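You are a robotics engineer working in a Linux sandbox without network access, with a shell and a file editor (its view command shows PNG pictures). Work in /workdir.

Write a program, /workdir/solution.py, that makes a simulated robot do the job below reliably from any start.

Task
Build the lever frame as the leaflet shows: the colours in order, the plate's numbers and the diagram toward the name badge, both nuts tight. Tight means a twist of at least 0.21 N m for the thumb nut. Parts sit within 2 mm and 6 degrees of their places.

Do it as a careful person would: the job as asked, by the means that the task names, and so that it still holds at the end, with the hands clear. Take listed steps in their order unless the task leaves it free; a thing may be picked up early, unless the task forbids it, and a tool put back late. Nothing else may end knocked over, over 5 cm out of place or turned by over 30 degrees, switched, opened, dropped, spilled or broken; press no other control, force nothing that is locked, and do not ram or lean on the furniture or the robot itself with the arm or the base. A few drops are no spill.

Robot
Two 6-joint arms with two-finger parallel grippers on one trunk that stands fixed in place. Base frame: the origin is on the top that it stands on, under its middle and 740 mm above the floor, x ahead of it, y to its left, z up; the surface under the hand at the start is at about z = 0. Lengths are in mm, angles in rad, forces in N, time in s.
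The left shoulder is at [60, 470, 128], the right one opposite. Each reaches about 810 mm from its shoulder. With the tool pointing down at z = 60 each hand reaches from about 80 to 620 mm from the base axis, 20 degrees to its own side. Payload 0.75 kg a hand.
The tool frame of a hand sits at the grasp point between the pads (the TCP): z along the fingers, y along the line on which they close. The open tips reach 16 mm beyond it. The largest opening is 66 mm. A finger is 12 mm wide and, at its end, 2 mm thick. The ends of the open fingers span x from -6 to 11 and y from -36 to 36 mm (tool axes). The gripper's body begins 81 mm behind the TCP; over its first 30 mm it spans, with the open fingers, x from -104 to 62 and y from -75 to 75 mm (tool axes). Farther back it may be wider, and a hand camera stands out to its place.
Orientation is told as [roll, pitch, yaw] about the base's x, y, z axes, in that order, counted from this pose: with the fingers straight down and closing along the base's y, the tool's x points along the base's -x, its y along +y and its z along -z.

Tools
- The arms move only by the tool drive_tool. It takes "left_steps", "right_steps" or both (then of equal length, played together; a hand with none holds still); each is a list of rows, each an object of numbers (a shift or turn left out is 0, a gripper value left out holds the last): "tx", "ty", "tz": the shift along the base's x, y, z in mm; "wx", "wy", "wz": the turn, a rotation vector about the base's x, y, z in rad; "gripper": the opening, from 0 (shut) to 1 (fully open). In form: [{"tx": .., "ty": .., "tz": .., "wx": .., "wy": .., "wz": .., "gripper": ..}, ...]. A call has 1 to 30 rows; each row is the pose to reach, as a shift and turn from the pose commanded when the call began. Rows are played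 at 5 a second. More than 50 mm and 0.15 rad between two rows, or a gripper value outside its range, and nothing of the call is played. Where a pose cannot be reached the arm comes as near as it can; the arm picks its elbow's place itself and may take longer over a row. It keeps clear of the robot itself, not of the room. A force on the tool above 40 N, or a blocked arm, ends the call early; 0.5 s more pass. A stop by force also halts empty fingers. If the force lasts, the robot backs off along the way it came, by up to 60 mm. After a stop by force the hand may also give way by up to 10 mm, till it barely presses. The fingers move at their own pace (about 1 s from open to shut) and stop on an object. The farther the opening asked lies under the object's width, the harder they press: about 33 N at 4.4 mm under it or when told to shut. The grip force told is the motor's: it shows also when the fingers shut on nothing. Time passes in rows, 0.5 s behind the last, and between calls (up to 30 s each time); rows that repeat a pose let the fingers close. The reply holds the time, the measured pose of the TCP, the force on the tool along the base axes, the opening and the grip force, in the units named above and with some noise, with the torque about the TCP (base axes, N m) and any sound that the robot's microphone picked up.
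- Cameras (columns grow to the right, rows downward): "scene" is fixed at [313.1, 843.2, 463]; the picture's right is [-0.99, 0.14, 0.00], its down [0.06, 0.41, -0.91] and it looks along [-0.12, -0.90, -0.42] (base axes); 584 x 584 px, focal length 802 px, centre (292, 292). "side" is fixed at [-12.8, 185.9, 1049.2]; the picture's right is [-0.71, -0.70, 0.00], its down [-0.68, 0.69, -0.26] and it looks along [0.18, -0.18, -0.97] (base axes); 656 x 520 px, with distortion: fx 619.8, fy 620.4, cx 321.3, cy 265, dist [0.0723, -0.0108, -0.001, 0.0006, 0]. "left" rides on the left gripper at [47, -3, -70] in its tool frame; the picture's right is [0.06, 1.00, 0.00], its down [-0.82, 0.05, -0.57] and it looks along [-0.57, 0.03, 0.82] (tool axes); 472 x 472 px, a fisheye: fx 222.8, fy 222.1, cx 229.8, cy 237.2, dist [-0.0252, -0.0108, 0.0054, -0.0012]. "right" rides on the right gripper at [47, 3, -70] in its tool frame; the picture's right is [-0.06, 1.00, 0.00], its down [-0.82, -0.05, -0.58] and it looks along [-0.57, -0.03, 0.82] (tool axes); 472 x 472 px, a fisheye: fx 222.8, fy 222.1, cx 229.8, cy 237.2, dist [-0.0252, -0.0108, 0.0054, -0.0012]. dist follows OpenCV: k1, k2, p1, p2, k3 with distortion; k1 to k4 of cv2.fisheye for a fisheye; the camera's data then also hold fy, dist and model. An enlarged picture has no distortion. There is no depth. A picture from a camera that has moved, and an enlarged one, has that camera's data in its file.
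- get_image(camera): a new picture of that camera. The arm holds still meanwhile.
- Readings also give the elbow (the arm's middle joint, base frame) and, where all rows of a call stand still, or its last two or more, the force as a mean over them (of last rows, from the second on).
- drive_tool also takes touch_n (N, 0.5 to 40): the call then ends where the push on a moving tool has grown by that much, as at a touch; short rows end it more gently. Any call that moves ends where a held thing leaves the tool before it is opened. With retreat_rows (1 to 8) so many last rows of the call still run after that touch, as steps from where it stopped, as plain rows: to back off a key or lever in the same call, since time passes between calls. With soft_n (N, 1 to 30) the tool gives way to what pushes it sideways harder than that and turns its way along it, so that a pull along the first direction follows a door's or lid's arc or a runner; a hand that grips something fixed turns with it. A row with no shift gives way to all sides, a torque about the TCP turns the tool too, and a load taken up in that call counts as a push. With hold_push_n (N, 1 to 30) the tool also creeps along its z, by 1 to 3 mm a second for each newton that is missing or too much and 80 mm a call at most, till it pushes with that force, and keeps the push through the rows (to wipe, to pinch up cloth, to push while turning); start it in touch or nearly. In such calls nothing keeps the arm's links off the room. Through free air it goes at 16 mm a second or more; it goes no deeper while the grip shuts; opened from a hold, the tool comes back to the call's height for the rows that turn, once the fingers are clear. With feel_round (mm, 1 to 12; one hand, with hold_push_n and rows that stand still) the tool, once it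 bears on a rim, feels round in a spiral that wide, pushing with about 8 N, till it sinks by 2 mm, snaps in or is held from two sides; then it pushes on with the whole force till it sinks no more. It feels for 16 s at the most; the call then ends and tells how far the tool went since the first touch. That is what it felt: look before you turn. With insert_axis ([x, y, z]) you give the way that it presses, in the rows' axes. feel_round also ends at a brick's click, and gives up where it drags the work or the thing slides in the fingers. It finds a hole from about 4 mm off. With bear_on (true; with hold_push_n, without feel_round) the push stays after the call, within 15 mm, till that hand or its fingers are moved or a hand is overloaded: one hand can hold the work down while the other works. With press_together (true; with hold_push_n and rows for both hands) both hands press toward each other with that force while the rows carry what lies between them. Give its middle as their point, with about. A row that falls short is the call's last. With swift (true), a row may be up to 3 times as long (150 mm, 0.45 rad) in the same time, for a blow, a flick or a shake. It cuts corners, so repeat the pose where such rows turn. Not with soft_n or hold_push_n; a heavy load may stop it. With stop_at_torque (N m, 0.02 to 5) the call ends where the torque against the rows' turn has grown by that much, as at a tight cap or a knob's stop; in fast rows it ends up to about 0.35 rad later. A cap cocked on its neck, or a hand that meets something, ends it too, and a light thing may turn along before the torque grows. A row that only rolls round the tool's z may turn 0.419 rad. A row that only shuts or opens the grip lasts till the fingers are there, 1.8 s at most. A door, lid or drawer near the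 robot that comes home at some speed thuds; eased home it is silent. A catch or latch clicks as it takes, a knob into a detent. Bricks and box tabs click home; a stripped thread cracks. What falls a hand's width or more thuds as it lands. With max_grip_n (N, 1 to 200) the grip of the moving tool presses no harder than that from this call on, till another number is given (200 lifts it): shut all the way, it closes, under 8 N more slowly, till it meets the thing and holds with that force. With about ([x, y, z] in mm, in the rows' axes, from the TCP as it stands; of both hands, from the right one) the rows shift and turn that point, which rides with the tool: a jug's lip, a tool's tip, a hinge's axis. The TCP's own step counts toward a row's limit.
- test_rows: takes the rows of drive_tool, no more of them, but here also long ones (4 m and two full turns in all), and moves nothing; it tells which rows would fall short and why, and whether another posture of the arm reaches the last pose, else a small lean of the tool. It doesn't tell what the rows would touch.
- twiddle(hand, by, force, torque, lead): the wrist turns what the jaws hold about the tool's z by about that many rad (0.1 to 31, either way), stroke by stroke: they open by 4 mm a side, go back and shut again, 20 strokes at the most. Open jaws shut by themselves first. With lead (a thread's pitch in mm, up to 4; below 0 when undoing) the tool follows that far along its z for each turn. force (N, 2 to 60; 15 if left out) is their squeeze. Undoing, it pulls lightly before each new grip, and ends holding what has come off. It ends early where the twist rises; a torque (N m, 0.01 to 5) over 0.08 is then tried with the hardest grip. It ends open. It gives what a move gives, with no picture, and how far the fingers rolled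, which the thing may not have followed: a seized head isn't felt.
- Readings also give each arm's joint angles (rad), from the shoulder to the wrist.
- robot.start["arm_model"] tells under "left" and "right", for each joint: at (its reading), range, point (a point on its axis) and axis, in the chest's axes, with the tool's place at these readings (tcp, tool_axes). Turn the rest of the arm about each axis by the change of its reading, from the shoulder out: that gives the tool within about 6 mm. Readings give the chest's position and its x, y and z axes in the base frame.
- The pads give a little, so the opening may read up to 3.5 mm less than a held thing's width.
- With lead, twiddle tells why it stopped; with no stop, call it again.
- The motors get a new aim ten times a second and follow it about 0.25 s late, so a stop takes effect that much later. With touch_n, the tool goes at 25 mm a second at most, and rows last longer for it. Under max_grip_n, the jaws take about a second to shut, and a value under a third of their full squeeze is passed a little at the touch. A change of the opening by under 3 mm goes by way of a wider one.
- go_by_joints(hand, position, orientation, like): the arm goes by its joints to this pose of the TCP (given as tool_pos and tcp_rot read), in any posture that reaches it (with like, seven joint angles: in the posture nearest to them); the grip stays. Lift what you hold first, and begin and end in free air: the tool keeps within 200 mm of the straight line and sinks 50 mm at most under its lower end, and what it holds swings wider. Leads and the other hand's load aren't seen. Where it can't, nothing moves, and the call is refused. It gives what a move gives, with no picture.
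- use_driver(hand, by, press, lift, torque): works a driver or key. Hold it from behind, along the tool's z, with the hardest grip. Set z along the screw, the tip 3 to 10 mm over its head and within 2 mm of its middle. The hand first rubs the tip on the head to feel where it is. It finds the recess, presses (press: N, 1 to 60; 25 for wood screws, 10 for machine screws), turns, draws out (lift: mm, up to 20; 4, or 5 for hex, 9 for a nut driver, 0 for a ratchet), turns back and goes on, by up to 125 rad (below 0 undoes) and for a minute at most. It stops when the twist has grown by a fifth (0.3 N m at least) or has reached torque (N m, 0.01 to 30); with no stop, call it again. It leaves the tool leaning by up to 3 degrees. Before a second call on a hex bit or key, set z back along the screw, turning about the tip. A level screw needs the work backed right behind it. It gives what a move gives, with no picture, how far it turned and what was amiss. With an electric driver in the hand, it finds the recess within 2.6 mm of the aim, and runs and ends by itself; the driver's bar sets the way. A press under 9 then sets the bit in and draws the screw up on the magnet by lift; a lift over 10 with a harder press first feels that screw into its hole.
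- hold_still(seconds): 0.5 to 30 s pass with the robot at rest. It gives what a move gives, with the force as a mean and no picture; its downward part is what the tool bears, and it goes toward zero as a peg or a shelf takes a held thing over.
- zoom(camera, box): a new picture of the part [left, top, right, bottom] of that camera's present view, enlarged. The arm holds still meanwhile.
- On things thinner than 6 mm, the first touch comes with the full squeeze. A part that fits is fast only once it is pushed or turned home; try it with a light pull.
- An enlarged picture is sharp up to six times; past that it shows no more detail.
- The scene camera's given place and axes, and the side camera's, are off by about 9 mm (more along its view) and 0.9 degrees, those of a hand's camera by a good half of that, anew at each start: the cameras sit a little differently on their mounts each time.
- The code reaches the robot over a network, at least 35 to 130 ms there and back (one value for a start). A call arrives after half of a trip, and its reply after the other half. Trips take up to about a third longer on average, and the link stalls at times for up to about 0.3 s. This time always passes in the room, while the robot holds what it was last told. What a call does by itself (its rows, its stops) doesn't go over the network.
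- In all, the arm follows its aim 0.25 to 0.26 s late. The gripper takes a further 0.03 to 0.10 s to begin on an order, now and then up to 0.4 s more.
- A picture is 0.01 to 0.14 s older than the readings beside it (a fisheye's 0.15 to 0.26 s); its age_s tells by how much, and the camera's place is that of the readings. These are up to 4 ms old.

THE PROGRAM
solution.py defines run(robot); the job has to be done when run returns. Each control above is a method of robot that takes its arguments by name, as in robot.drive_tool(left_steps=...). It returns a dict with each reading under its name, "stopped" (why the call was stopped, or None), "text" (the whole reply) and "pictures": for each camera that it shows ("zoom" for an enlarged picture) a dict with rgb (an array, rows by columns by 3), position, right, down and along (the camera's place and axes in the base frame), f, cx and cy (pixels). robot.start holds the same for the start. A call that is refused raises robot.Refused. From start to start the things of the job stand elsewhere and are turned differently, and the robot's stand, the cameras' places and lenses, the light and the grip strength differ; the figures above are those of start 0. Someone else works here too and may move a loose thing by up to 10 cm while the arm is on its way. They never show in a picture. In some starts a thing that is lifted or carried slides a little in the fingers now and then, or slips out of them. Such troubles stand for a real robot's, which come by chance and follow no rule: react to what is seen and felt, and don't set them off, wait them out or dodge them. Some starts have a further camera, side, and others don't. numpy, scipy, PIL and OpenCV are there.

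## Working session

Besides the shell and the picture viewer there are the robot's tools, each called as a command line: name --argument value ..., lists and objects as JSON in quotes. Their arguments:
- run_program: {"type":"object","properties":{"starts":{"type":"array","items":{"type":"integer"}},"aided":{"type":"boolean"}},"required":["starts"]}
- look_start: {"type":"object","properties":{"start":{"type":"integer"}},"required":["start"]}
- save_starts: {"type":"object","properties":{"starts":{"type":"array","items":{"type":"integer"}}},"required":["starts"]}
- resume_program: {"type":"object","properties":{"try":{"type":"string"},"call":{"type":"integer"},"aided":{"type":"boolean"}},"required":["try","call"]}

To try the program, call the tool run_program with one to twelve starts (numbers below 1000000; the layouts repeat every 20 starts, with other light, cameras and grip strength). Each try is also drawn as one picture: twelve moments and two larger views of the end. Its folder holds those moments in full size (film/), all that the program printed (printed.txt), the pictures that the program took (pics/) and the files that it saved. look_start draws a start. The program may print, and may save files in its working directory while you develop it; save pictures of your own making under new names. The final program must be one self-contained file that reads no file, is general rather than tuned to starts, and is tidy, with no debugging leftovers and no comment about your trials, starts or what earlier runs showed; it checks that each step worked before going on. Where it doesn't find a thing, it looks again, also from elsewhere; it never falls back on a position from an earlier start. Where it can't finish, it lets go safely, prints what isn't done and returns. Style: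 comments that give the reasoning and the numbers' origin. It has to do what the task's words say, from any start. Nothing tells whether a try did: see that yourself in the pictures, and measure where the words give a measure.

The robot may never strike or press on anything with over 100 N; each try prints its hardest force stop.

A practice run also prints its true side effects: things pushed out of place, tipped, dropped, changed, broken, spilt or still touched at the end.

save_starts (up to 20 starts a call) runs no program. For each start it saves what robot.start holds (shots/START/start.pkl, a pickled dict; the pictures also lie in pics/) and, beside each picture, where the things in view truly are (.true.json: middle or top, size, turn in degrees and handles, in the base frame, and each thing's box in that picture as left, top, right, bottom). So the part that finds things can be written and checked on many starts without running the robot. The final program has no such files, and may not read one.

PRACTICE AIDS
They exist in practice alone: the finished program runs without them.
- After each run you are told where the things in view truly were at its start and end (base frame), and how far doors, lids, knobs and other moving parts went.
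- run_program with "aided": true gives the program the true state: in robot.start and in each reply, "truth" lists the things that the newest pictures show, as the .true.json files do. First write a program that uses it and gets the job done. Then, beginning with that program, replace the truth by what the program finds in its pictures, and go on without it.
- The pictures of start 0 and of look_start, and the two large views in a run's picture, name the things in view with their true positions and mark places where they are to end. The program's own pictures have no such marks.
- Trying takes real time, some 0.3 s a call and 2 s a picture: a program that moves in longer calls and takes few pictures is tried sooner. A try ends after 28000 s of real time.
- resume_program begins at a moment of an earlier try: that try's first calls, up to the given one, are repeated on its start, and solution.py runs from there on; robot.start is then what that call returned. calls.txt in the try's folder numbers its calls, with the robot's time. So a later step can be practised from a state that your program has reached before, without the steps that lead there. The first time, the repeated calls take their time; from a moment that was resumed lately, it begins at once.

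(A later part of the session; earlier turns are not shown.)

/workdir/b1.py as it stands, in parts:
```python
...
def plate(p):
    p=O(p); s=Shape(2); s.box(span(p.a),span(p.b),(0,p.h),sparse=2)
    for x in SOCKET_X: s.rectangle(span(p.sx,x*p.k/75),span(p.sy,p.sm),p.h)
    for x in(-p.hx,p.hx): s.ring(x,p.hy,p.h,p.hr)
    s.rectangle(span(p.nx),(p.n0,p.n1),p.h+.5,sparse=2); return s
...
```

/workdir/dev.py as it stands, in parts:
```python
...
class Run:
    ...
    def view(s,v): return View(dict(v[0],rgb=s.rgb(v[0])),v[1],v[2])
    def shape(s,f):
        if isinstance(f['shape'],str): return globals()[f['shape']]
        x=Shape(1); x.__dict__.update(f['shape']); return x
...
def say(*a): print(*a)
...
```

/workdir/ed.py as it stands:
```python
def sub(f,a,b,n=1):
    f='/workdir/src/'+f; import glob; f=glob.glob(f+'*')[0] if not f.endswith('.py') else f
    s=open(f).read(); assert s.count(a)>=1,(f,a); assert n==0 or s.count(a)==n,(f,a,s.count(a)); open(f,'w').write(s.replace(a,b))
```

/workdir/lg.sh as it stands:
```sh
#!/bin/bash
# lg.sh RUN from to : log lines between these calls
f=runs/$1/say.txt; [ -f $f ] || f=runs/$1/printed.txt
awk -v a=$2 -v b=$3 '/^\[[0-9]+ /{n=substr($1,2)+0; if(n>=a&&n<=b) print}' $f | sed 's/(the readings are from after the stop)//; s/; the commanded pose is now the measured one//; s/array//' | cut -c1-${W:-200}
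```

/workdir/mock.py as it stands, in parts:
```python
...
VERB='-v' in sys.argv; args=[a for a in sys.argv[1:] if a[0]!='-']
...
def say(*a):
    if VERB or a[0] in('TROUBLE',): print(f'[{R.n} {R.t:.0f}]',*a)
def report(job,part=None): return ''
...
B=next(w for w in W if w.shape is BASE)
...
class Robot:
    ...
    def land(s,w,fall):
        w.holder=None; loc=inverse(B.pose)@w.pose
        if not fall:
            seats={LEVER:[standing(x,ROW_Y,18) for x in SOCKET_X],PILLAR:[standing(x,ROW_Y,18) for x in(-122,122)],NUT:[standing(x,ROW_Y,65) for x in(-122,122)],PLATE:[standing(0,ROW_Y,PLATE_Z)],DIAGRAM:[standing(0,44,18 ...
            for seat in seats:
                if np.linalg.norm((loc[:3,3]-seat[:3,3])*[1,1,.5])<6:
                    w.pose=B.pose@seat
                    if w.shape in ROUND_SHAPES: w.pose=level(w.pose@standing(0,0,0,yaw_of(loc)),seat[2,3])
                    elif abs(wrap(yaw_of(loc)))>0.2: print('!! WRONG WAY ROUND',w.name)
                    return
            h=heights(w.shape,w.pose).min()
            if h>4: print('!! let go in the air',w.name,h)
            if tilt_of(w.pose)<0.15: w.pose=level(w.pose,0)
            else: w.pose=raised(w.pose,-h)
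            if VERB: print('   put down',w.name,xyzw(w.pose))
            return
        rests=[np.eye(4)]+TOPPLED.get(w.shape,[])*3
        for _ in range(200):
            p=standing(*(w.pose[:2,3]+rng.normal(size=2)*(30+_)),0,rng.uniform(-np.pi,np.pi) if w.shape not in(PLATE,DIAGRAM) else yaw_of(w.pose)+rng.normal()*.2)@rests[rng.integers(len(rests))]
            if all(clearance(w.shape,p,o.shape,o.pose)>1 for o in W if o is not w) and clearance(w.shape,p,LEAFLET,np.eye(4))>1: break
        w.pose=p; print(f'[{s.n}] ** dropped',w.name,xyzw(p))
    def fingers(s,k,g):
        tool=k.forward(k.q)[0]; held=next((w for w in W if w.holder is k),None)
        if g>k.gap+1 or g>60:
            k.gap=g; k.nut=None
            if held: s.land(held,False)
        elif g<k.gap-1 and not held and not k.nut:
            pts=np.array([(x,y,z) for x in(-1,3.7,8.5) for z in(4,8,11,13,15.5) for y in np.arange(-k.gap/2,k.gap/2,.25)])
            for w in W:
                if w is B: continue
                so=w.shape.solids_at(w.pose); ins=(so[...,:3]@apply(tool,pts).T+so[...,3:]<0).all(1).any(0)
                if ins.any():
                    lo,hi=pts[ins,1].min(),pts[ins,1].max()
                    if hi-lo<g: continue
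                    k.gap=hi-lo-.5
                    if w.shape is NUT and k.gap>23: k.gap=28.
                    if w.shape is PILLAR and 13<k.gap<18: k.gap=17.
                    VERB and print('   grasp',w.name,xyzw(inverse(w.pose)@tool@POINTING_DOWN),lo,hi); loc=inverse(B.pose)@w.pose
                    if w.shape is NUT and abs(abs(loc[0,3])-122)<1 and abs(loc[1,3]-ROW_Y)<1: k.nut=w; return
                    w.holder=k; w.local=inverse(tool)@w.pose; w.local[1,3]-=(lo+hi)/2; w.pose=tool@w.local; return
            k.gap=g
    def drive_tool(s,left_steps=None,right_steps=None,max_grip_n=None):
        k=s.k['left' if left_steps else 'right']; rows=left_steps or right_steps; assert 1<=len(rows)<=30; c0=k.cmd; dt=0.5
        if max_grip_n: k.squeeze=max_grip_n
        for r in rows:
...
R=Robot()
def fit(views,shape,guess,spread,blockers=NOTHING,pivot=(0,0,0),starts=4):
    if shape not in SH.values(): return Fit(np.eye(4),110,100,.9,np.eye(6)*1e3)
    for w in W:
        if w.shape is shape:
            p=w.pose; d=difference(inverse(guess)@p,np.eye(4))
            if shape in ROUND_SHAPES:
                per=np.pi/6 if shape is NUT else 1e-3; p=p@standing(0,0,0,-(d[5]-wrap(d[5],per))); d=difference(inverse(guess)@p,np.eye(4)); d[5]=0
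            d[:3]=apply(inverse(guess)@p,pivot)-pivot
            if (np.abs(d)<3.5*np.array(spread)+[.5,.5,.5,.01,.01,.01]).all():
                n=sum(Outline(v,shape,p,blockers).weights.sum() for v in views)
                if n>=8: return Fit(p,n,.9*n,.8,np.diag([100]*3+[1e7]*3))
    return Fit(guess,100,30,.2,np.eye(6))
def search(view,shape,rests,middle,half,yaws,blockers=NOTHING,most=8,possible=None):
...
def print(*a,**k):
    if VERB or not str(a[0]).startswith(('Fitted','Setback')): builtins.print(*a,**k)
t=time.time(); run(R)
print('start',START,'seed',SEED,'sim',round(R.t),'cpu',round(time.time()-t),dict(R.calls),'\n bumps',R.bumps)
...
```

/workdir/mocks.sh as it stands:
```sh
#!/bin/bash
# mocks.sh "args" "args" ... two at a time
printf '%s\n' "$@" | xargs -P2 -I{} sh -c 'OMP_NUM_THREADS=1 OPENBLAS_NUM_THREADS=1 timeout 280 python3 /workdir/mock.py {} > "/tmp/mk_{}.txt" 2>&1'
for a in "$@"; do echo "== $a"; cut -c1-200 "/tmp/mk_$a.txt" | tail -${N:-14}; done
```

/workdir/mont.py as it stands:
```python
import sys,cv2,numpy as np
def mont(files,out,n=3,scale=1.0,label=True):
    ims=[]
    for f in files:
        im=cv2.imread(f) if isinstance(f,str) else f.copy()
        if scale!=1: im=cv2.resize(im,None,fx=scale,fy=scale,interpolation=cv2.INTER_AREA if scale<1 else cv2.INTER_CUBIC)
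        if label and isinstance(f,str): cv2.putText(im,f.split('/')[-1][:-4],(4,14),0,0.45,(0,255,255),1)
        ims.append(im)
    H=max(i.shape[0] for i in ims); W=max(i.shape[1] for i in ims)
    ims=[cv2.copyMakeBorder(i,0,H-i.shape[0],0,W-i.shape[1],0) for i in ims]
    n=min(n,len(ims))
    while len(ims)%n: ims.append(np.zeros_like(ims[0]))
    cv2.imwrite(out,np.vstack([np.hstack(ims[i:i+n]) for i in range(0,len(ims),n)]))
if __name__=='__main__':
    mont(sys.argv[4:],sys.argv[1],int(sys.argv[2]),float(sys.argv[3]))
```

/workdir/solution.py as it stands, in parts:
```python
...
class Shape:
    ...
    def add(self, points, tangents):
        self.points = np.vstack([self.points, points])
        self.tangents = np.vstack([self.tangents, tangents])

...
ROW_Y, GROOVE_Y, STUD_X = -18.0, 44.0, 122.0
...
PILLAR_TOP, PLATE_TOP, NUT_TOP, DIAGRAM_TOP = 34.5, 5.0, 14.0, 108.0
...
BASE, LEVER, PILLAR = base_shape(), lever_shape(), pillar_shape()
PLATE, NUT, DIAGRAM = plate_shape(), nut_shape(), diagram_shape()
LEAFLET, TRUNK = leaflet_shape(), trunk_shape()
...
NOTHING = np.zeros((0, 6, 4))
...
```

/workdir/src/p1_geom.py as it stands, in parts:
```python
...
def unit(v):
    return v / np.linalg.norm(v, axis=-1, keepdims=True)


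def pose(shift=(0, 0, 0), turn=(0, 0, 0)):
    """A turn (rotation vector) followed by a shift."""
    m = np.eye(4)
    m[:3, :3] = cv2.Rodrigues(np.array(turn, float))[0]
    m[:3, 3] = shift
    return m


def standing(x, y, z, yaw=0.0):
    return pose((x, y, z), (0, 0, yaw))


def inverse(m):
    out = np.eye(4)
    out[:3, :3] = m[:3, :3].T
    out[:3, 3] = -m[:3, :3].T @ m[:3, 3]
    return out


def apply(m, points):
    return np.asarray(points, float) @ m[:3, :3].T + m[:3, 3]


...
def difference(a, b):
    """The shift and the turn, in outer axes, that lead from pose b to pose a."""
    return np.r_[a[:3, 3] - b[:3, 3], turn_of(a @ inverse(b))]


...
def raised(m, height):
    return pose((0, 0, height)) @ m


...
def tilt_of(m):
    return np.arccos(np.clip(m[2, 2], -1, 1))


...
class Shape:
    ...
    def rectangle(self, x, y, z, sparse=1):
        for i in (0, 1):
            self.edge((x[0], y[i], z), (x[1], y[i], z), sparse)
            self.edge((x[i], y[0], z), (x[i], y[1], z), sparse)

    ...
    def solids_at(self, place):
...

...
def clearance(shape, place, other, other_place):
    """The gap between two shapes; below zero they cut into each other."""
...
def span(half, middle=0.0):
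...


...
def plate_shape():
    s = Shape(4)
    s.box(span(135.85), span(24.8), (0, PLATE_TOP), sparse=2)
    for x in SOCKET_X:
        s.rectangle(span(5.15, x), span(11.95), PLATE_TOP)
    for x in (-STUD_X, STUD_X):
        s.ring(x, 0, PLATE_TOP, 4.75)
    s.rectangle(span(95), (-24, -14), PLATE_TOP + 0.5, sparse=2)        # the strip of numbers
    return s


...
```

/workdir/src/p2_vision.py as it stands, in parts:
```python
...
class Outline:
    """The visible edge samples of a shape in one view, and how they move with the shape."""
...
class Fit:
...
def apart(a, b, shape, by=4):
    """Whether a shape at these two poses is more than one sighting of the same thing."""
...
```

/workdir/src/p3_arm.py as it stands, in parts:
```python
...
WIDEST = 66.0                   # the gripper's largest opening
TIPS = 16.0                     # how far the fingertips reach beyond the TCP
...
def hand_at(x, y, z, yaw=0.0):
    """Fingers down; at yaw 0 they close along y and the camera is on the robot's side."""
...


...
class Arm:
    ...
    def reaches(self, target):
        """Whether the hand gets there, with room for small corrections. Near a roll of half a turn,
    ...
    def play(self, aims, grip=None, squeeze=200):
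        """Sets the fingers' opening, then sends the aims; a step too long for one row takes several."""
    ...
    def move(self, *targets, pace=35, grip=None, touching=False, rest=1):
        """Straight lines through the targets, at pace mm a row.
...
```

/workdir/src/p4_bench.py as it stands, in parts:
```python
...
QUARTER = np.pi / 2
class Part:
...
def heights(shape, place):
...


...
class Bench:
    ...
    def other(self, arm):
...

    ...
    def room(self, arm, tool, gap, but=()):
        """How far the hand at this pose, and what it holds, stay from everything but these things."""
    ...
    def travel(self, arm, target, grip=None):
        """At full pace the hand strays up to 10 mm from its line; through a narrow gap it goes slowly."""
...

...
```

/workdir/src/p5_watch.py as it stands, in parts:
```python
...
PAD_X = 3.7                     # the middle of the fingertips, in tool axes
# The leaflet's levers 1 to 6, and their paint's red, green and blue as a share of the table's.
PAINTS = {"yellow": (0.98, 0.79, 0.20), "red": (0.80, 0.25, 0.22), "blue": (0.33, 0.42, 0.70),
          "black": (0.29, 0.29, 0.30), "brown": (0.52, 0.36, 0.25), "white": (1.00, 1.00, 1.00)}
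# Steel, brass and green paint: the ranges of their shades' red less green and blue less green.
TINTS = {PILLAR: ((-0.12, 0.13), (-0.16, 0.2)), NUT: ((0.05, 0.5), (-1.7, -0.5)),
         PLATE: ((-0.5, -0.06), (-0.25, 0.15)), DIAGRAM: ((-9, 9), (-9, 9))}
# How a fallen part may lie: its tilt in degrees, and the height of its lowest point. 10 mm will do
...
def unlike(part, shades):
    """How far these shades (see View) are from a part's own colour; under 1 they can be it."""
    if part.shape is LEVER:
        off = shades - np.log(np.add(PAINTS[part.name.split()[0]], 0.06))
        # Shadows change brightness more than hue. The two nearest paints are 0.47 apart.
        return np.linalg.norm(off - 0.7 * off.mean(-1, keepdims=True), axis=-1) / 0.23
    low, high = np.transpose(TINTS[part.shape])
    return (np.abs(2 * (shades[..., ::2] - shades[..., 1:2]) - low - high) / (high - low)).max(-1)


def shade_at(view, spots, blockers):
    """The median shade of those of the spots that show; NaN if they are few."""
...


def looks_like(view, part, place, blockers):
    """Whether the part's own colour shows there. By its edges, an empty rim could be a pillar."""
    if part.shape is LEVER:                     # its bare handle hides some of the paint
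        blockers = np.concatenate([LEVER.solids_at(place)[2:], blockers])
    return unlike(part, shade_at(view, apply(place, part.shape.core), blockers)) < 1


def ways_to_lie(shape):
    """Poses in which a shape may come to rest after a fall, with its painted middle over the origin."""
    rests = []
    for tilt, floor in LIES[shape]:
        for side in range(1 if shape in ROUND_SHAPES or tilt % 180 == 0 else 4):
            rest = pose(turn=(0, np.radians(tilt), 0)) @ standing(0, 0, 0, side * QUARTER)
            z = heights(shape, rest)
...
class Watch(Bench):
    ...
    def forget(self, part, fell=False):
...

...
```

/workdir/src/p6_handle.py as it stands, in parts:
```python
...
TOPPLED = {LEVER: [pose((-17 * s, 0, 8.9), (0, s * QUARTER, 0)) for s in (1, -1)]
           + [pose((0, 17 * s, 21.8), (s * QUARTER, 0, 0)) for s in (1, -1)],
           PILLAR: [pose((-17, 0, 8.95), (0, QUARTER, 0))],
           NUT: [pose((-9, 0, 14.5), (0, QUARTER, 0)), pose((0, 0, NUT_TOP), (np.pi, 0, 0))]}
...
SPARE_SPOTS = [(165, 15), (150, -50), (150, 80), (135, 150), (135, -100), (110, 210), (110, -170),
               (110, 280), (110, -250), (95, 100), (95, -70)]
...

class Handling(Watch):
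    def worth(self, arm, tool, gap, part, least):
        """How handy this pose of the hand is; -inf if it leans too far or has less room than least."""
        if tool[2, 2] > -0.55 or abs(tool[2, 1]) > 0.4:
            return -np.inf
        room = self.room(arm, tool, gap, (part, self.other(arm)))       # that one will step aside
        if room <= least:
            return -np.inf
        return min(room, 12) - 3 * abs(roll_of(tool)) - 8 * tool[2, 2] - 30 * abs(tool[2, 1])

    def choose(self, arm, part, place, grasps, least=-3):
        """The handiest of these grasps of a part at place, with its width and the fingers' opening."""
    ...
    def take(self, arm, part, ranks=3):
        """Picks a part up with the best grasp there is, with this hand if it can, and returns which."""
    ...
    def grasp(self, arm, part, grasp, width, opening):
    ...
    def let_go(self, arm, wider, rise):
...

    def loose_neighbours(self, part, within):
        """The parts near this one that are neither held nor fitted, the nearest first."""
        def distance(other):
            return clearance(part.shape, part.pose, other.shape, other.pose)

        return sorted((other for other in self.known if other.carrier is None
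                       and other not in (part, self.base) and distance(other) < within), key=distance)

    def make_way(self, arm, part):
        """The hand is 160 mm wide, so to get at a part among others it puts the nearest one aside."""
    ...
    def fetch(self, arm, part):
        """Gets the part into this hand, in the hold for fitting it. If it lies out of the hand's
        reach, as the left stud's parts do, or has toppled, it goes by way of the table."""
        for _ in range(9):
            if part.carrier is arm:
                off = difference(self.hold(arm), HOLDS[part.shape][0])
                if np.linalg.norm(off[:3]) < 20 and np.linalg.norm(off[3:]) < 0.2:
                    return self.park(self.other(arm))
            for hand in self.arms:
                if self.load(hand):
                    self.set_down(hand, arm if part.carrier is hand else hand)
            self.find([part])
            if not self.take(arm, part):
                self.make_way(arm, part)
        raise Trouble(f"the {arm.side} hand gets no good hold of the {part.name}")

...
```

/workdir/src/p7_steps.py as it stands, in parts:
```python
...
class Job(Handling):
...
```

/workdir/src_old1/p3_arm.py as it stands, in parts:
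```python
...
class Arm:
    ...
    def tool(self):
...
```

View /workdir/v/a.png

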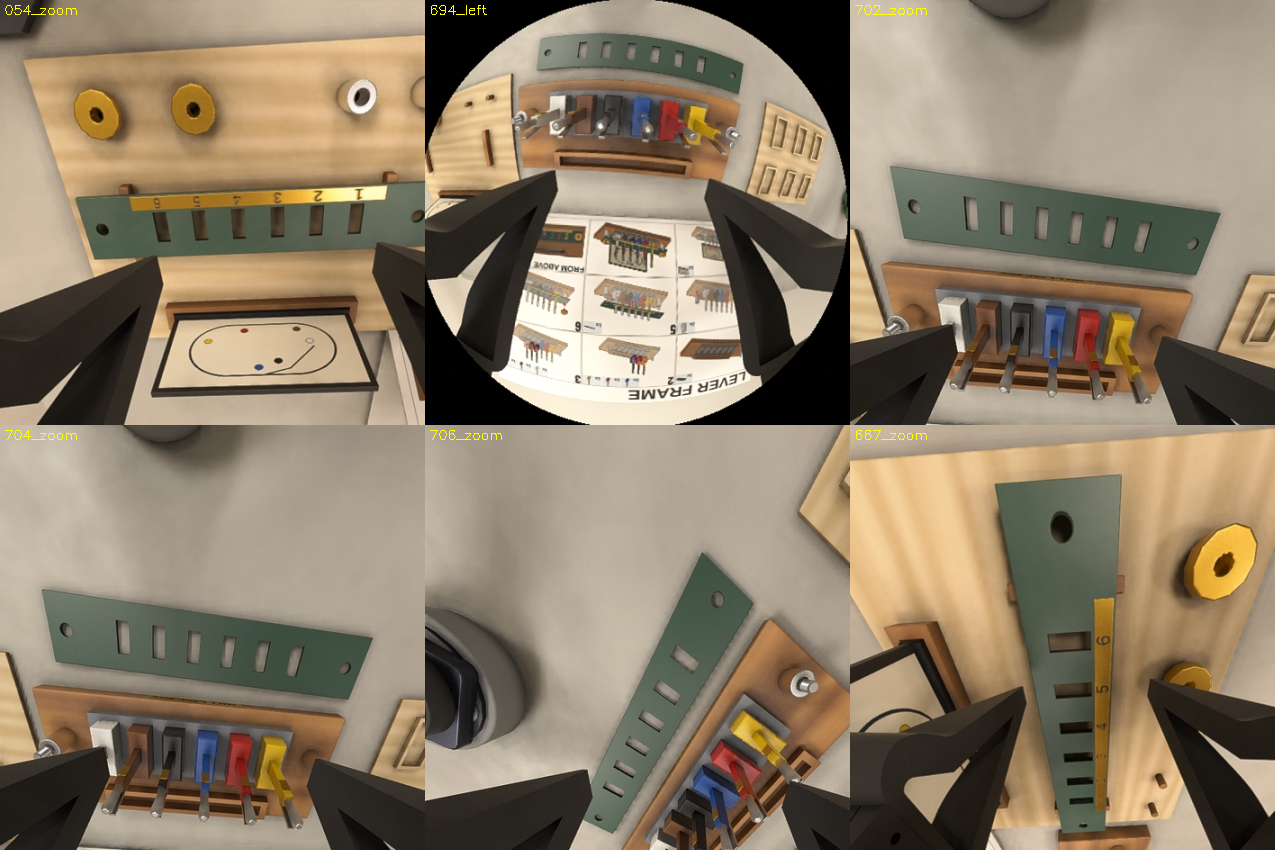

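```bash
cd /workdir; python3 - <<'E'
from ed import sub
sub('p1','''    s.rectangle(span(95), (-24, -14), PLATE_TOP + 0.5, sparse=2)        # the strip of numbers
''','''    s.rectangle(span(95), (-24, -14), PLATE_TOP + 0.5, sparse=2)        # the strip of numbers
    s.core = np.array([(x, y, 2.5) for x in (-105, -60, -30, 0, 30, 60, 105) for y in (-7, 2, 11, 19)])
''')
sub('p5','''PAINTS = {"yellow": (0.98, 0.79, 0.20), "red": (0.80, 0.25, 0.22), "blue": (0.33, 0.42, 0.70),
          "black": (0.29, 0.29, 0.30), "brown": (0.52, 0.36, 0.25), "white": (1.00, 1.00, 1.00)}''',
'''PAINTS = {"yellow": (1.03, 0.85, 0.19), "red": (0.80, 0.25, 0.22), "blue": (0.33, 0.43, 0.70),
          "black": (0.30, 0.30, 0.32), "brown": (0.58, 0.40, 0.27), "white": (0.95, 0.96, 0.97)}''')
sub('p5','''        off = shades - np.log(np.add(PAINTS[part.name.split()[0]], 0.06))
        # Shadows change brightness more than hue. The two nearest paints are 0.47 apart.
        return np.linalg.norm(off - 0.7 * off.mean(-1, keepdims=True), axis=-1) / 0.23
''','''        paint = np.log(np.add(PAINTS[part.name.split()[0]], 0.06))
        hue, off = paint - paint.mean(), shades - paint
        # Cameras and light make a paint more or less vivid, and shadows change its brightness more
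        # than its hue. The two nearest paints are 0.47 apart.
        off = off - np.clip(off @ hue / (hue @ hue), -0.2, 0.3)[..., None] * hue
        return np.linalg.norm(off - 0.7 * off.mean(-1, keepdims=True), axis=-1) / 0.23
''')
sub('p5','''        blockers = np.concatenate([LEVER.solids_at(place)[2:], blockers])
    return''','''        blockers = np.concatenate([LEVER.solids_at(place)[2:], blockers])
    if part.shape is PLATE:                     # one of the four margins of its slots is of brass
        solids, margins = np.concatenate([PLATE.solids_at(place), blockers]), []
        for y, z in itertools.product((-19, 19), (0, PLATE_TOP)):
            _, green, blue = shade_at(view, apply(place, np.linspace((-90, y, z), (90, y, z))), solids)
            if np.isfinite(green):
                margins.append((green - blue > 0.4) == (y < 0 < z))
        if not margins or not all(margins):
            return False
    return''')
E
cat >> ta.py <<'E'
E
cat > ta.py <<'E'
from dev import *
import re,collections
S=collections.defaultdict(list); SH={'lever':LEVER,'pillar':PILLAR,'nut':NUT,'plate':PLATE,'diagram':DIAGRAM}; M=[]
for d in sorted(glob.glob('runs/029_*')+glob.glob('runs/030_*')+glob.glob('runs/032_*')):
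    run=os.path.basename(d); r=Run(run); lines=open(d+'/say.txt' if os.path.exists(d+'/say.txt') else d+'/printed.txt').read().split('\n')
    n1=next((int(re.match(r'\[(\d+)',l).group(1)) for l in lines if ' STEP ' in l),None)
    whole=[l for l in r.looks if l['view'][0].get('model')=='fisheye']
    for l in lines:
        m=re.match(r'\[(\d+) \d+s\] FOUND ([a-z ]+) \[(.*)\]',l)
        if not m: continue
        n=int(m.group(1)); x=np.array(m.group(3).split(),float); q=pose(x[:3],np.radians(x[3:])); name=m.group(2)
        w=[k for k in whole if k['n']<n][-1]; view=r.view(w['view']); shape=SH[name.split()[-1]]
        sh=shade_at(view,apply(q,shape.core),LEVER.solids_at(q)[2:] if shape is LEVER else NOTHING)
        S[name].append((sh,n>n1,run,n))
        if shape is PLATE:
            p=Part('plate',PLATE,q); res=[bool(looks_like(view,p,q@t,NOTHING)) for t in (np.eye(4),standing(0,0,0,np.pi),pose((0,0,5),(np.pi,0,0)))]
            g=[shade_at(view,apply(q,np.linspace((-90,y,5),(90,y,5))),NOTHING) for y in(-19,19)]; M.append([a[1]-a[2] for a in g])
            if res!=[True,False,False]: print('plate',run,n,res,M[-1])
print('margins',np.nanpercentile(M,[0,5,50,95,100],axis=0).T)
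for name,v in S.items():
    a=np.array([x[0] for x in v if np.isfinite(x[0][0])]); part=Part(name,SH[name.split()[-1]],np.eye(4))
    u=unlike(part,a); print(name,len(a),'unlike pct',np.percentile(u,[50,90,100]),'least other',[(k,round(float(unlike(Part(k,LEVER,0),a).min()),1)) for k in PAINTS if k not in name and unlike(Part(k,LEVER,0),a).min()<1.8] if 'lever' in name else np.percentile(a[:,::2]-a[:,1:2],[0,50,100],axis=0).T.tolist() and np.round(np.percentile(a[:,::2]-a[:,1:2],[0,50,100],axis=0).T,2).tolist())
E
python3 ta.py 2>&1 | cut -c1-200 | head -70
```

```text
plate 029_start32 368 [False, False, False] [np.float32(0.06750271), np.float64(nan)]
plate 032_start6 654 [False, False, True] [np.float32(0.032555044), np.float32(0.041666508)]
margins [[ 0.03  0.82  0.89  0.93  0.96]
 [-0.02  0.03  0.06  0.07  0.08]]
black lever 37 unlike pct [0.07 0.23 0.66] least other [('blue', 1.4), ('brown', 1.5), ('white', 1.7)]
brown lever 38 unlike pct [0.06 0.14 0.47] least other [('red', 1.5)]
white lever 40 unlike pct [0.15 0.34 0.67] least other []
blue lever 40 unlike pct [0.17 0.39 0.67] least other [('black', 1.3)]
red lever 38 unlike pct [0.12 0.19 0.3 ] least other [('brown', 1.6)]
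yellow lever 41 unlike pct [0.08 0.44 0.65] least other []
diagram 37 unlike pct [0.01 0.01 0.01] least other [[0.0, 0.02, 0.04], [-0.08, -0.06, -0.03]]
plate 42 unlike pct [0.31 0.41 0.69] least other [[-0.25, -0.21, -0.13], [-0.07, -0.06, -0.03]]
pillar 85 unlike pct [0.34 0.64 0.86] least other [[-0.07, 0.01, 0.08], [-0.14, 0.0, 0.1]]
nut 77 unlike pct [0.34 0.41 0.51] least other [[0.16, 0.2, 0.24], [-0.99, -0.91, -0.85]]
```

```bash
cd /workdir && ./lg.sh 029_start32 315 400 | grep -v spot | cut -c1-210 | head -30; ./lg.sh 030_start49 255 280 | grep -v spot | cut -c1-210 | head -20; cat > ta.py <<'E'
from dev import *
r=Run('029_start32'); q=Run('030_start49')
mont([r.file[n] for n in (332,338,345)]+[q.file[n] for n in (277,294,327)],'v/a.png',3,0.9)
E
python3 ta.py
```

```text
[318 468s] TROUBLE the right arm: it fell short ('thought', ([275., 43., 119., -4., -2., -78.]), 'true', [([270.0, 49.0, 137.0], -74.0, 35), ([269.0, 40.0, 104.0], -78.0, 21)], 'base', [([294.0, 30.0,
[323 475s] TROUBLE the right arm: stopped in row 8 (right hand): the held thing left the tool ('thought', ([256., 50., 212., -0., -1., -77.]), 'true', [([268.0, 40.0, 105.0], -79.0, 22), ([253.0, 0.0,
[330 487s] check diagram 0.0 [0. 0. 0. 0. 0. 0.]
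[333 489s]   turned 0.53 0.51
[334 489s]   turned 0.47 0.46
[335 489s]   turned 0.42 0.42
[336 489s]   turned 0.42 0.45
[339 500s]   turned 0.5 0.47
[340 500s]   turned 0.57 0.56
[341 500s]   turned 0.52 0.5
[342 500s]   turned 0.45 0.56
[343 500s]   turned 0.46 0.49
[346 514s]   turned 0.44 0.45
[347 514s]   turned 0.41 0.51
[348 514s]   turned 0.37 0.41
[349 514s]   turned 0.36 0.4
[350 514s]   turned 0.3 0.32
[353 532s]   turned 0.61 0.61
[354 532s]   turned 0.51 0.55
[355 532s]   turned 0.44 0.44
[356 532s]   turned 0.52 0.54
[357 532s]   turned 0.66 0.67
[364 569s]   turned 0.53 0.57
[365 569s]   turned 0.46 0.43
[366 569s]   turned 0.52 0.49
[367 569s]   turned 0.51 0.52
[368 569s]   turned 0.55 0.51
[368 569s] FOUND plate [484.3 -69.7 5.6 -4. 4.9 89.7]
[371 587s] check diagram 0.85 [ 3.6 -0.4 1.9 -0.2 -0. -0. ]
[376 594s] gap 3.9 [-0.4 -0.9 -0.1 0.3 -0.5 0.5]
[257 398s] gap 49.5 [-0.2 0.1 -0.1 -0.5 0.1 -0.4]
[263 405s] sight plate 0.9 [ 0.2 -0.2 -7.6 -0.2 -6.2 0.1] 49.5
[264 405s]  base 0.99 158 [ 1.1 0.5 -0.8 0. -0.3 0.1]
[266 409s] checkpoint trouble265
[266 409s] TROUBLE the right arm: stopped in row 5 (right hand): the held thing left the tool ('thought', ([267., 39., 149., 0., 0., -96.]), 'true', [([242.0, 51.0, 156.0], -96.0, 6), ([275.0, 43.0, 1
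[274 423s] check diagram 0.0 [0. 0. 0. 0. 0. 0.]
[275 423s] check nut 0.82 [ 0.2 1.5 -0.9 0.1 0. 0.1]
```

View /workdir/v/a.png

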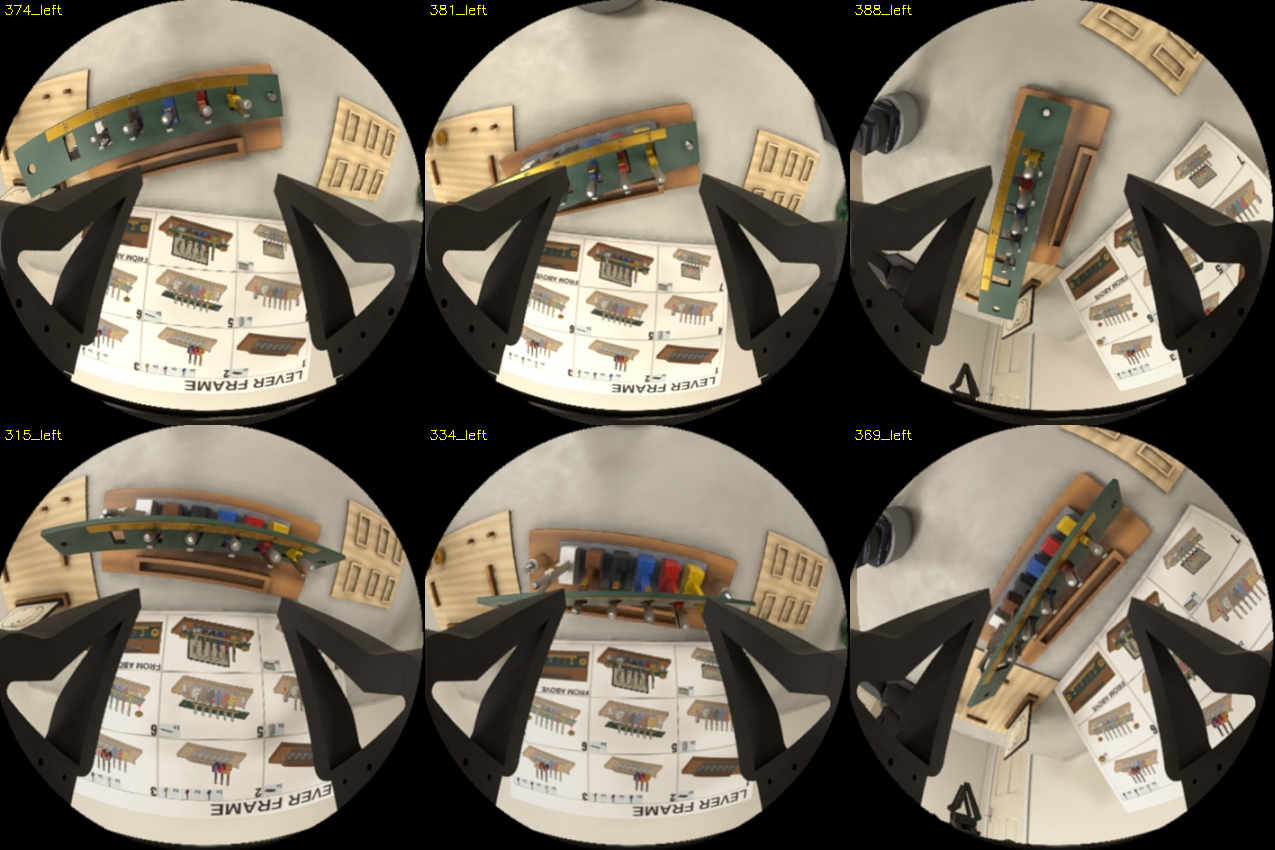

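```bash
cd /workdir && python3 - <<'E'
from ed import sub
sub('p6','''class Handling(Watch):
''','''def raising(place, tool):
    """The hand's way as it raises one end of a lying plate till that stands on its other end, and
    the plate's pose then."""
    pads = apply(tool, (PAD_X, 0, TIPS - 2))
    foot = apply(place, (-136 * np.sign(apply(inverse(place), pads)[0]), 0, 2.5))
    way = unit(pads - foot)
    turn = unit(np.cross(way, (0, 0, 1))) * np.arccos(way[2])
    swings = [pose(foot, share * turn) @ pose(-foot) for share in np.linspace(0, 1, 16)]
    return [pose(apply(swing, pads) - pads) @ tool for swing in swings], swings[-1] @ place


class Handling(Watch):
''')
sub('p6','''    def loose_neighbours(self, part, within):''','''    def turn_over(self, plate):
        """Pinched lightly at one end, the plate swings in the fingers. So it is raised, carried
        hanging to the bare strip, and laid down on its other face. Returns whether it could be."""
        def free(arm, place, tool):
            return all(arm.reaches(step) and self.room(arm, step, WIDEST, (plate, self.other(arm))) > 0
                       for step in raising(place, tool)[0][::5])

        others = [(part.shape, part.pose) for part in self.known if part is not plate]
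        places = [standing(*spot, 0, yaw) for spot in SPARE_SPOTS for yaw in (-QUARTER, QUARTER)]
        places = [place for place in places
                  if all(clearance(PLATE, place, *other) > 10 for other in others + [(TRUNK, np.eye(4))])]
        pinch = hand_at(PAD_X, 0, TIPS - 2)
        for place, arm, x, yaw in itertools.product(places, self.arms[::-1], (124, -124), (0, np.pi)):
            before, after = (standing(x, 0, 2, yaw) @ pose(turn=(0, a, 0)) @ pinch for a in (np.pi, 0))
            if free(arm, place, place @ after) and free(arm, plate.pose, plate.pose @ before):
                choice = self.choose(arm, plate, plate.pose, [(before, 50)])
                if choice:
                    break
        else:
            return False
        self.grasp(arm, plate, *choice)
        up, hanging = raising(plate.pose, arm.pose)
        down = raising(place, raised(place @ after, 2))[0][::-1]
        try:
            arm.play([arm.aim], 0, squeeze=12)
            arm.move(*up, touching=True, pace=15)
            plate.pose = hanging
            arm.move(raised(arm.pose, 25), pace=10)
            self.travel(arm, raised(down[0], 25))
            arm.move(down[0], pace=6)
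            arm.move(*down, touching=True, pace=15)
            plate.pose = place
        finally:
            self.let_go(arm, 16, 30)
            self.forget(plate, fell=True)
        return True

    def loose_neighbours(self, part, within):''')
sub('p6','''            if not self.take(arm, part):
                self.make_way(arm, part)''','''            upside_down = part.shape is PLATE and tilt_of(part.pose) > 2.5
            if not (self.turn_over(part) if upside_down else self.take(arm, part)):
                self.make_way(arm, part)''')
sub('p5',"PLATE: ((-0.5, -0.06), (-0.25, 0.15))","PLATE: ((-0.42, -0.06), (-0.2, 0.1))")
s=open('mock.py').read()
s=s.replace("rests=[np.eye(4)]+TOPPLED.get(w.shape,[])*3","rests=[np.eye(4)]+TOPPLED.get(w.shape,[pose((0,0,5),(np.pi,0,0))]*(w.shape is PLATE))*3")
s=s.replace('''                    w.pose=tool@w.local
''','''                    w.pose=tool@w.local
                    if w.shape is PLATE and k.squeeze<20:
                        pads=np.array([PAD_X,0,TIPS-2]); opts=[pose(pads,(0,a,0))@pose(-pads)@w.local for a in np.linspace(-.4,.4,81)]
                        w.local=min(opts,key=lambda m:(tool@m)[2,3]+50*max(0,-heights(PLATE,tool@m).min()-1)+np.linalg.norm((tool@m-prev)[:2,3])*.02 if (prev:=getattr(w,'prev',w.pose)) is not None else 0); w.pose=w.prev=tool@w.local
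''').replace("key=lambda m:(tool@m)[2,3]+50*max(0,-heights(PLATE,tool@m).min()-1)+np.linalg.norm((tool@m-prev)[:2,3])*.02 if (prev:=getattr(w,'prev',w.pose)) is not None else 0)","key=lambda m:(tool@m)[2,3]+50*max(0,-heights(PLATE,tool@m).min()-1)+np.linalg.norm((tool@m-getattr(w,'prev',w.pose))[:2,3])*.02)")
open('mock.py','w').write(s)
E
./mocks.sh "0 1" "3 2 0.06 0 plate" "5 3 0.06 0 plate" "7 4 0.02 0.003"
```

```text
== 0 1
The lever frame is built.
start 0 seed 1 sim 670 cpu 52 {'hold': 4, 'pic': 137, 'drive': 312, 'test': 7} 
 bumps {}
 ends [array([289.5, 310.4, 223.8]), array([ 291.1, -310.7,  225.6])] OFF: []
== 3 2 0.06 0 plate
[294] ** dropped slotted plate [141.7 -70.6   0.    0.    0.  -79.8]
[295 454] TROUBLE the right hand's load has turned or slipped 
[335] ** dropped slotted plate [114.7 -64.9   0.    0.    0.  -66.8]
[336 528] TROUBLE the right hand's load has turned or slipped 
[376] ** dropped slotted plate [ 152.   -43.7    5.   138.1 -115.4   -0. ]
[377 602] TROUBLE the right hand's load has turned or slipped 
[411 665] TROUBLE the right hand finds no free way 
[413 666] TROUBLE the right hand finds no free way 
[415 668] TROUBLE the right hand finds no free way 
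[417 669] TROUBLE the right hand finds no free way 
Not done: the plate, the left nut, the right nut, the diagram
start 3 seed 2 sim 673 cpu 154 {'hold': 18, 'pic': 156, 'drive': 242, 'test': 4} 
 bumps {}
 ends [array([290.2, 309.3, 223.9]), array([ 290. , -309.1,  225.6])] OFF: ['slotted plate', 'track diagram', 'thumb nut', 'thumb nut']
== 5 3 0.06 0 plate
The lever frame is built.
start 5 seed 3 sim 679 cpu 51 {'hold': 4, 'pic': 137, 'drive': 312, 'test': 6} 
 bumps {}
 ends [array([289.4, 309.7, 224.1]), array([ 290.6, -309.6,  225.7])] OFF: []
== 7 4 0.02 0.003
[237] ** moved spacer pillar [ 232.9 -227.     6.     0.     0.   -88.3]
[240 364] TROUBLE the pillar is not where it was 
[257] ** dropped spacer pillar [ 187.5 -107.7    8.9   67.1   70.6  -67.1]
[258 389] TROUBLE the right hand's load has turned or slipped 
[281 432] TROUBLE the pillar is not where it was 
[303 467] TROUBLE the pillar is not where it was 
[325 502] TROUBLE the pillar is not where it was 
[347 537] TROUBLE the pillar is not where it was 
[369 572] TROUBLE the pillar is not where it was 
[391 607] TROUBLE the pillar is not where it was 
Not done: the left pillar, the right pillar, the plate, the left nut, the right nut, the diagram
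start 7 seed 4 sim 617 cpu 62 {'hold': 20, 'pic': 165, 'drive': 206, 'test': 5} 
 bumps {}
 ends [array([290.2, 310.5, 223.9]), array([ 289.7, -311. ,  225.4])] OFF: ['slotted plate', 'spacer pillar', 'spacer pillar', 'track diagram', 'thumb nut', 'thumb nut']
```

```bash
cd /workdir && (python3 mock.py 7 4 0.02 0.003 -v 2>&1 | awk '/dropped spacer/{p=1} p' | head -24 | cut -c1-170) & (python3 mock.py 3 2 0.06 0 plate -v 2>&1 | awk '/\[376\]/{p=1} p' | grep -v examine| head -20 | cut -c1-170); wait
```

```text
[257] ** dropped spacer pillar [ 187.5 -107.7    8.9   67.1   70.6  -67.1]
Setback: the right hand's load has turned or slipped
[258 389] TROUBLE the right hand's load has turned or slipped 
[266 404] check plate 0.9 [0. 0. 0. 0. 0. 0.]
[267 404] check pillar 0.9 [0. 0. 0. 0. 0. 0.]
[270 406]    spot pillar 1 0.9 59 -> 0.9 0.8 59 [ 187. -108.    9.   67.   71.  -67.]
[279 425]      examine 0.9 205 [ 187. -108.    9.   67.   71.  -67.] 90
[279 425]      examine 0.9 205 [ 187. -108.    9.   71.  -68.   71.] 90
[279 425]      examine 0.9 205 [ 187. -108.    9.   71.  -68.   71.] 90
[279 425]      examine 0.9 205 [ 187. -108.    9.   67.   71.  -67.] 90
[279 425] FOUND pillar [ 187.5 -107.7    8.9   71.4  -67.9   71.4]
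[281 432] check pillar 0.3 [0. 0. 0. 0. 0. 0.]
Setback: the pillar is not where it was
[281 432] TROUBLE the pillar is not where it was 
[287 443] check plate 0.9 [0. 0. 0. 0. 0. 0.]
[288 443] check pillar 0.9 [0. 0. 0. 0. 0. 0.]
[289 443] check diagram 0.9 [0. 0. 0. 0. 0. 0.]
[290 443] check nut 0.9 [0. 0. 0. 0. 0. 0.]
[293 446]    spot pillar 1 0.9 58 -> 0.9 0.8 58 [ 187. -108.    9.   67.   71.  -67.]
[301 460]      examine 0.9 205 [ 187. -108.    9.   67.   71.  -67.] 90
[301 460]      examine 0.9 205 [ 187. -108.    9.   71.  -68.   71.] 90
[301 460]      examine 0.9 205 [ 187. -108.    9.   71.  -68.   71.] 90
[301 460]      examine 0.9 205 [ 187. -108.    9.   67.   71.  -67.] 90
[301 460] FOUND pillar [ 187.5 -107.7    8.9   71.4  -67.9   71.4]
[376] ** dropped slotted plate [ 152.   -43.7    5.   138.1 -115.4   -0. ]
Setback: the right hand's load has turned or slipped
[377 602] TROUBLE the right hand's load has turned or slipped 
[384 614] check diagram 0.3 [0. 0. 0. 0. 0. 0.]
[387 617]    spot plate 1 0.9 93 -> 0.9 0.8 93 [ 152.  -44.    5.  138. -115.   -0.]
[396 635] FOUND plate [ 152.   -43.7    5.   138.1 -115.4   -0. ]
[402 646]    spot diagram 1 0.9 108 -> 0.9 0.8 108 [ 371. -290.    6.    0.    0.  -90.]
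[411 665] FOUND diagram [ 371. -290.    6.    0.    0.  -90.]
Setback: the right hand finds no free way
[411 665] TROUBLE the right hand finds no free way 
Setback: the right hand finds no free way
[413 666] TROUBLE the right hand finds no free way 
Setback: the right hand finds no free way
[415 668] TROUBLE the right hand finds no free way 
Setback: the right hand finds no free way
[417 669] TROUBLE the right hand finds no free way 
Not done: the plate, the left nut, the right nut, the diagram
start 3 seed 2 sim 673 cpu 148 {'hold': 18, 'pic': 156, 'drive': 242, 'test': 4} 
 bumps {}
 ends [array([290.2, 309.3, 223.9]), array([ 290. , -309.1,  225.6])] OFF: ['slotted plate', 'track diagram', 'thumb nut', 'thumb nut']
```

```bash
cd /workdir && python3 - <<'E'
s=open('mock.py').read()
s=s.replace("""        if w.shape is shape:
            p=w.pose; d=difference(inverse(guess)@p,np.eye(4))
""","""        if w.shape is shape:
            p=w.pose
            if shape is PILLAR and guess[:3,2]@p[:3,2]<0: p=p@pose((0,0,PILLAR_TOP),(np.pi,0,0))
            d=difference(inverse(guess)@p,np.eye(4))
""").replace("return Fit(guess,100,30,.2,np.eye(6))","return Fit(guess,100,30*(sum(Outline(v,shape,guess,blockers).weights.sum() for v in views)>=8),.2,np.eye(6))")
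s=s.replace("    if VERB or a[0] in('TROUBLE',): print(f'[{R.n} {R.t:.0f}]',*a)","    if VERB or a[0] in('TROUBLE',): print(f'[{R.n} {R.t:.0f}]',*a,*([' < '.join(f.name+str(f.lineno) for f in __import__('traceback').extract_tb(a[1].__traceback__)[:0:-1])] if a[0]=='TROUBLE' else []))")
s=s.replace("t=time.time(); run(R)","""if 'FROM' in __import__('os').environ:
    _steps=Job.steps
    def steps(s):
        st=_steps(s); k=int(__import__('os').environ['FROM'])
        for name,f,part,a in st[:k]:
            seat=standing(a,ROW_Y,18) if part.shape is LEVER else standing(a*122,ROW_Y,18)
            w=min(W,key=lambda w:np.linalg.norm((w.pose-part.pose)[:3,3])); w.pose=B.pose@seat; part.carrier,part.local=s.base,seat
        return st[k:]
    Job.steps=steps
t=time.time(); run(R)""")
open('mock.py','w').write(s)
E
FROM=8 N=20 ./mocks.sh "3 1 0.1 0 plate" "3 2 0.1 0 plate" "5 3 0.1 0 plate" "6 4 0.1 0 plate"
```

```text
== 3 1 0.1 0 plate
[50] ** dropped slotted plate [ 120.7 -126.2    5.   115.7 -137.9   -0. ]
[51 60] TROUBLE the right hand's load has turned or slipped  play184 < move211 < travel123 < set_plate160
[144 184] TROUBLE the right hand finds no free way  travel124 < lookouts185 < find272 < fetch260 < set_plate156
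[148 189] TROUBLE the right hand finds no free way  travel124 < lookouts185 < recover291
[151 192] TROUBLE the right hand finds no free way  travel124 < lookouts185 < recover291
[153 193] TROUBLE the right hand finds no free way  travel124 < lookouts185 < recover291
[155 195] TROUBLE the right hand finds no free way  travel124 < lookouts185 < recover291
[157 196] TROUBLE the right hand finds no free way  travel124 < lookouts185 < recover291
[159 197] TROUBLE the right hand finds no free way  travel124 < lookouts185 < recover291
[161 198] TROUBLE the right hand finds no free way  travel124 < park130
[161 198] TROUBLE the right hand finds no free way  travel124 < park130
Not done: the plate, the left nut, the right nut, the diagram
start 3 seed 1 sim 198 cpu 44 {'hold': 18, 'pic': 51, 'drive': 65, 'test': 27} 
 bumps {}
 ends [array([290.2, 309.3, 223.9]), array([100.2, 100. ,  85.7])] OFF: ['slotted plate', 'track diagram', 'thumb nut', 'thumb nut']
== 3 2 0.1 0 plate
[50] ** dropped slotted plate [ 267.  -231.     0.     0.     0.   -81.5]
[51 60] TROUBLE the right hand's load has turned or slipped  play184 < move211 < travel123 < set_plate160
The lever frame is built.
start 3 seed 2 sim 504 cpu 20 {'hold': 6, 'pic': 95, 'drive': 232, 'test': 7} 
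 bumps {}
 ends [array([290.3, 309.2, 224.2]), array([ 290. , -309. ,  225.7])] OFF: []
== 5 3 0.1 0 plate
[47] ** dropped slotted plate [ 211.  -272.5    0.     0.     0.   -95.5]
[48 55] TROUBLE the right hand's load has turned or slipped  play184 < move211 < take107 < fetch262 < set_plate156
[79] ** dropped slotted plate [ 180.6  -33.5    5.   119.2 -134.9   -0. ]
[80 101] TROUBLE the right hand's load has turned or slipped  play184 < move211 < set_plate162
[111 136] TROUBLE the plate lies where no hand can get at it  miss310 < make_way247 < fetch263 < set_plate156
[139 160] TROUBLE the plate lies where no hand can get at it  miss310 < make_way247 < fetch263 < set_plate156
[167 184] TROUBLE the plate lies where no hand can get at it  miss310 < make_way247 < fetch263 < set_plate156
[195 209] TROUBLE the plate lies where no hand can get at it  miss310 < make_way247 < fetch263 < set_plate156
[223 233] TROUBLE the plate lies where no hand can get at it  miss310 < make_way247 < fetch263 < set_plate156
[251 257] TROUBLE the plate lies where no hand can get at it  miss310 < make_way247 < fetch263 < set_plate156
Not done: the plate, the left nut, the right nut, the diagram
start 5 seed 3 sim 262 cpu 29 {'hold': 18, 'pic': 86, 'drive': 75, 'test': 75} 
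 bumps {}
 ends [array([289.4, 309.6, 224.1]), array([ 290.6, -309.5,  225.7])] OFF: ['slotted plate', 'track diagram', 'thumb nut', 'thumb nut']
== 6 4 0.1 0 plate
[50] ** dropped slotted plate [ 232.  -285.3    5.   119.1 -135.    -0. ]
[51 60] TROUBLE the right hand's load has turned or slipped  play184 < move211 < travel123 < set_plate160
[100 152] TROUBLE the plate is 50 mm wide, but the fingers closed to 0 mm  miss310 < grasp123 < turn_over212 < fetch262 < set_plate156
[123 193] TROUBLE the plate is 50 mm wide, but the fingers closed to 0 mm  miss310 < grasp123 < turn_over212 < fetch262 < set_plate156
[146 234] TROUBLE the plate is 50 mm wide, but the fingers closed to 0 mm  miss310 < grasp123 < turn_over212 < fetch262 < set_plate156
[169 274] TROUBLE the plate is 50 mm wide, but the fingers closed to 0 mm  miss310 < grasp123 < turn_over212 < fetch262 < set_plate156
[192 315] TROUBLE the plate is 50 mm wide, but the fingers closed to 0 mm  miss310 < grasp123 < turn_over212 < fetch262 < set_plate156
[215 356] TROUBLE the plate is 50 mm wide, but the fingers closed to 0 mm  miss310 < grasp123 < turn_over212 < fetch262 < set_plate156
[238 397] TROUBLE the plate is 50 mm wide, but the fingers closed to 0 mm  miss310 < grasp123 < turn_over212 < fetch262 < set_plate156
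Not done: the plate, the left nut, the right nut, the diagram
start 6 seed 4 sim 409 cpu 14 {'hold': 18, 'pic': 106, 'drive': 117, 'test': 2} 
 bumps {}
 ends [array([290.4, 309.5, 223.7]), array([ 286.1, -308.6,  230.7])] OFF: ['slotted plate', 'track diagram', 'thumb nut', 'thumb nut']
```

```bash
cd /workdir && FROM=8 python3 mock.py 6 4 0.1 0 plate -v 2>&1 | awk '/dropped/{p=1} p' | grep -v examine| head -14 | cut -c1-170
```

```text
[50] ** dropped slotted plate [ 232.  -285.3    5.   119.1 -135.    -0. ]
Setback: the right hand's load has turned or slipped
[51 60] TROUBLE the right hand's load has turned or slipped  play184 < move211 < travel123 < set_plate160
[58 72] check diagram 0.0 [0. 0. 0. 0. 0. 0.]
[88 126]    spot plate 1 0.9 91 -> 0.9 0.8 91 [ 232. -285.    5.  119. -135.   -0.]
[96 141] FOUND plate [ 232.  -285.3    5.   119.1 -135.    -0. ]
[98 149] check plate 0.9 [0. 0. 0. 0. 0. 0.]
[100 152] gap 0.0 [-0.1  0.   0.  -0.  -0.  -0. ]
Setback: the plate is 50 mm wide, but the fingers closed to 0 mm
[100 152] TROUBLE the plate is 50 mm wide, but the fingers closed to 0 mm  miss310 < grasp123 < turn_over212 < fetch262 < set_plate156
[106 165] check nut 0.9 [ 0.  0. -0.  0.  0.  0.]
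[107 165] check nut 0.9 [ 0.  0. -0.  0.  0.  0.]
[108 165] check diagram 0.9 [0. 0. 0. 0. 0. 0.]
[111 167]    spot plate 1 0.9 92 -> 0.9 0.8 92 [ 232. -285.    5.  119. -135.   -0.]
```

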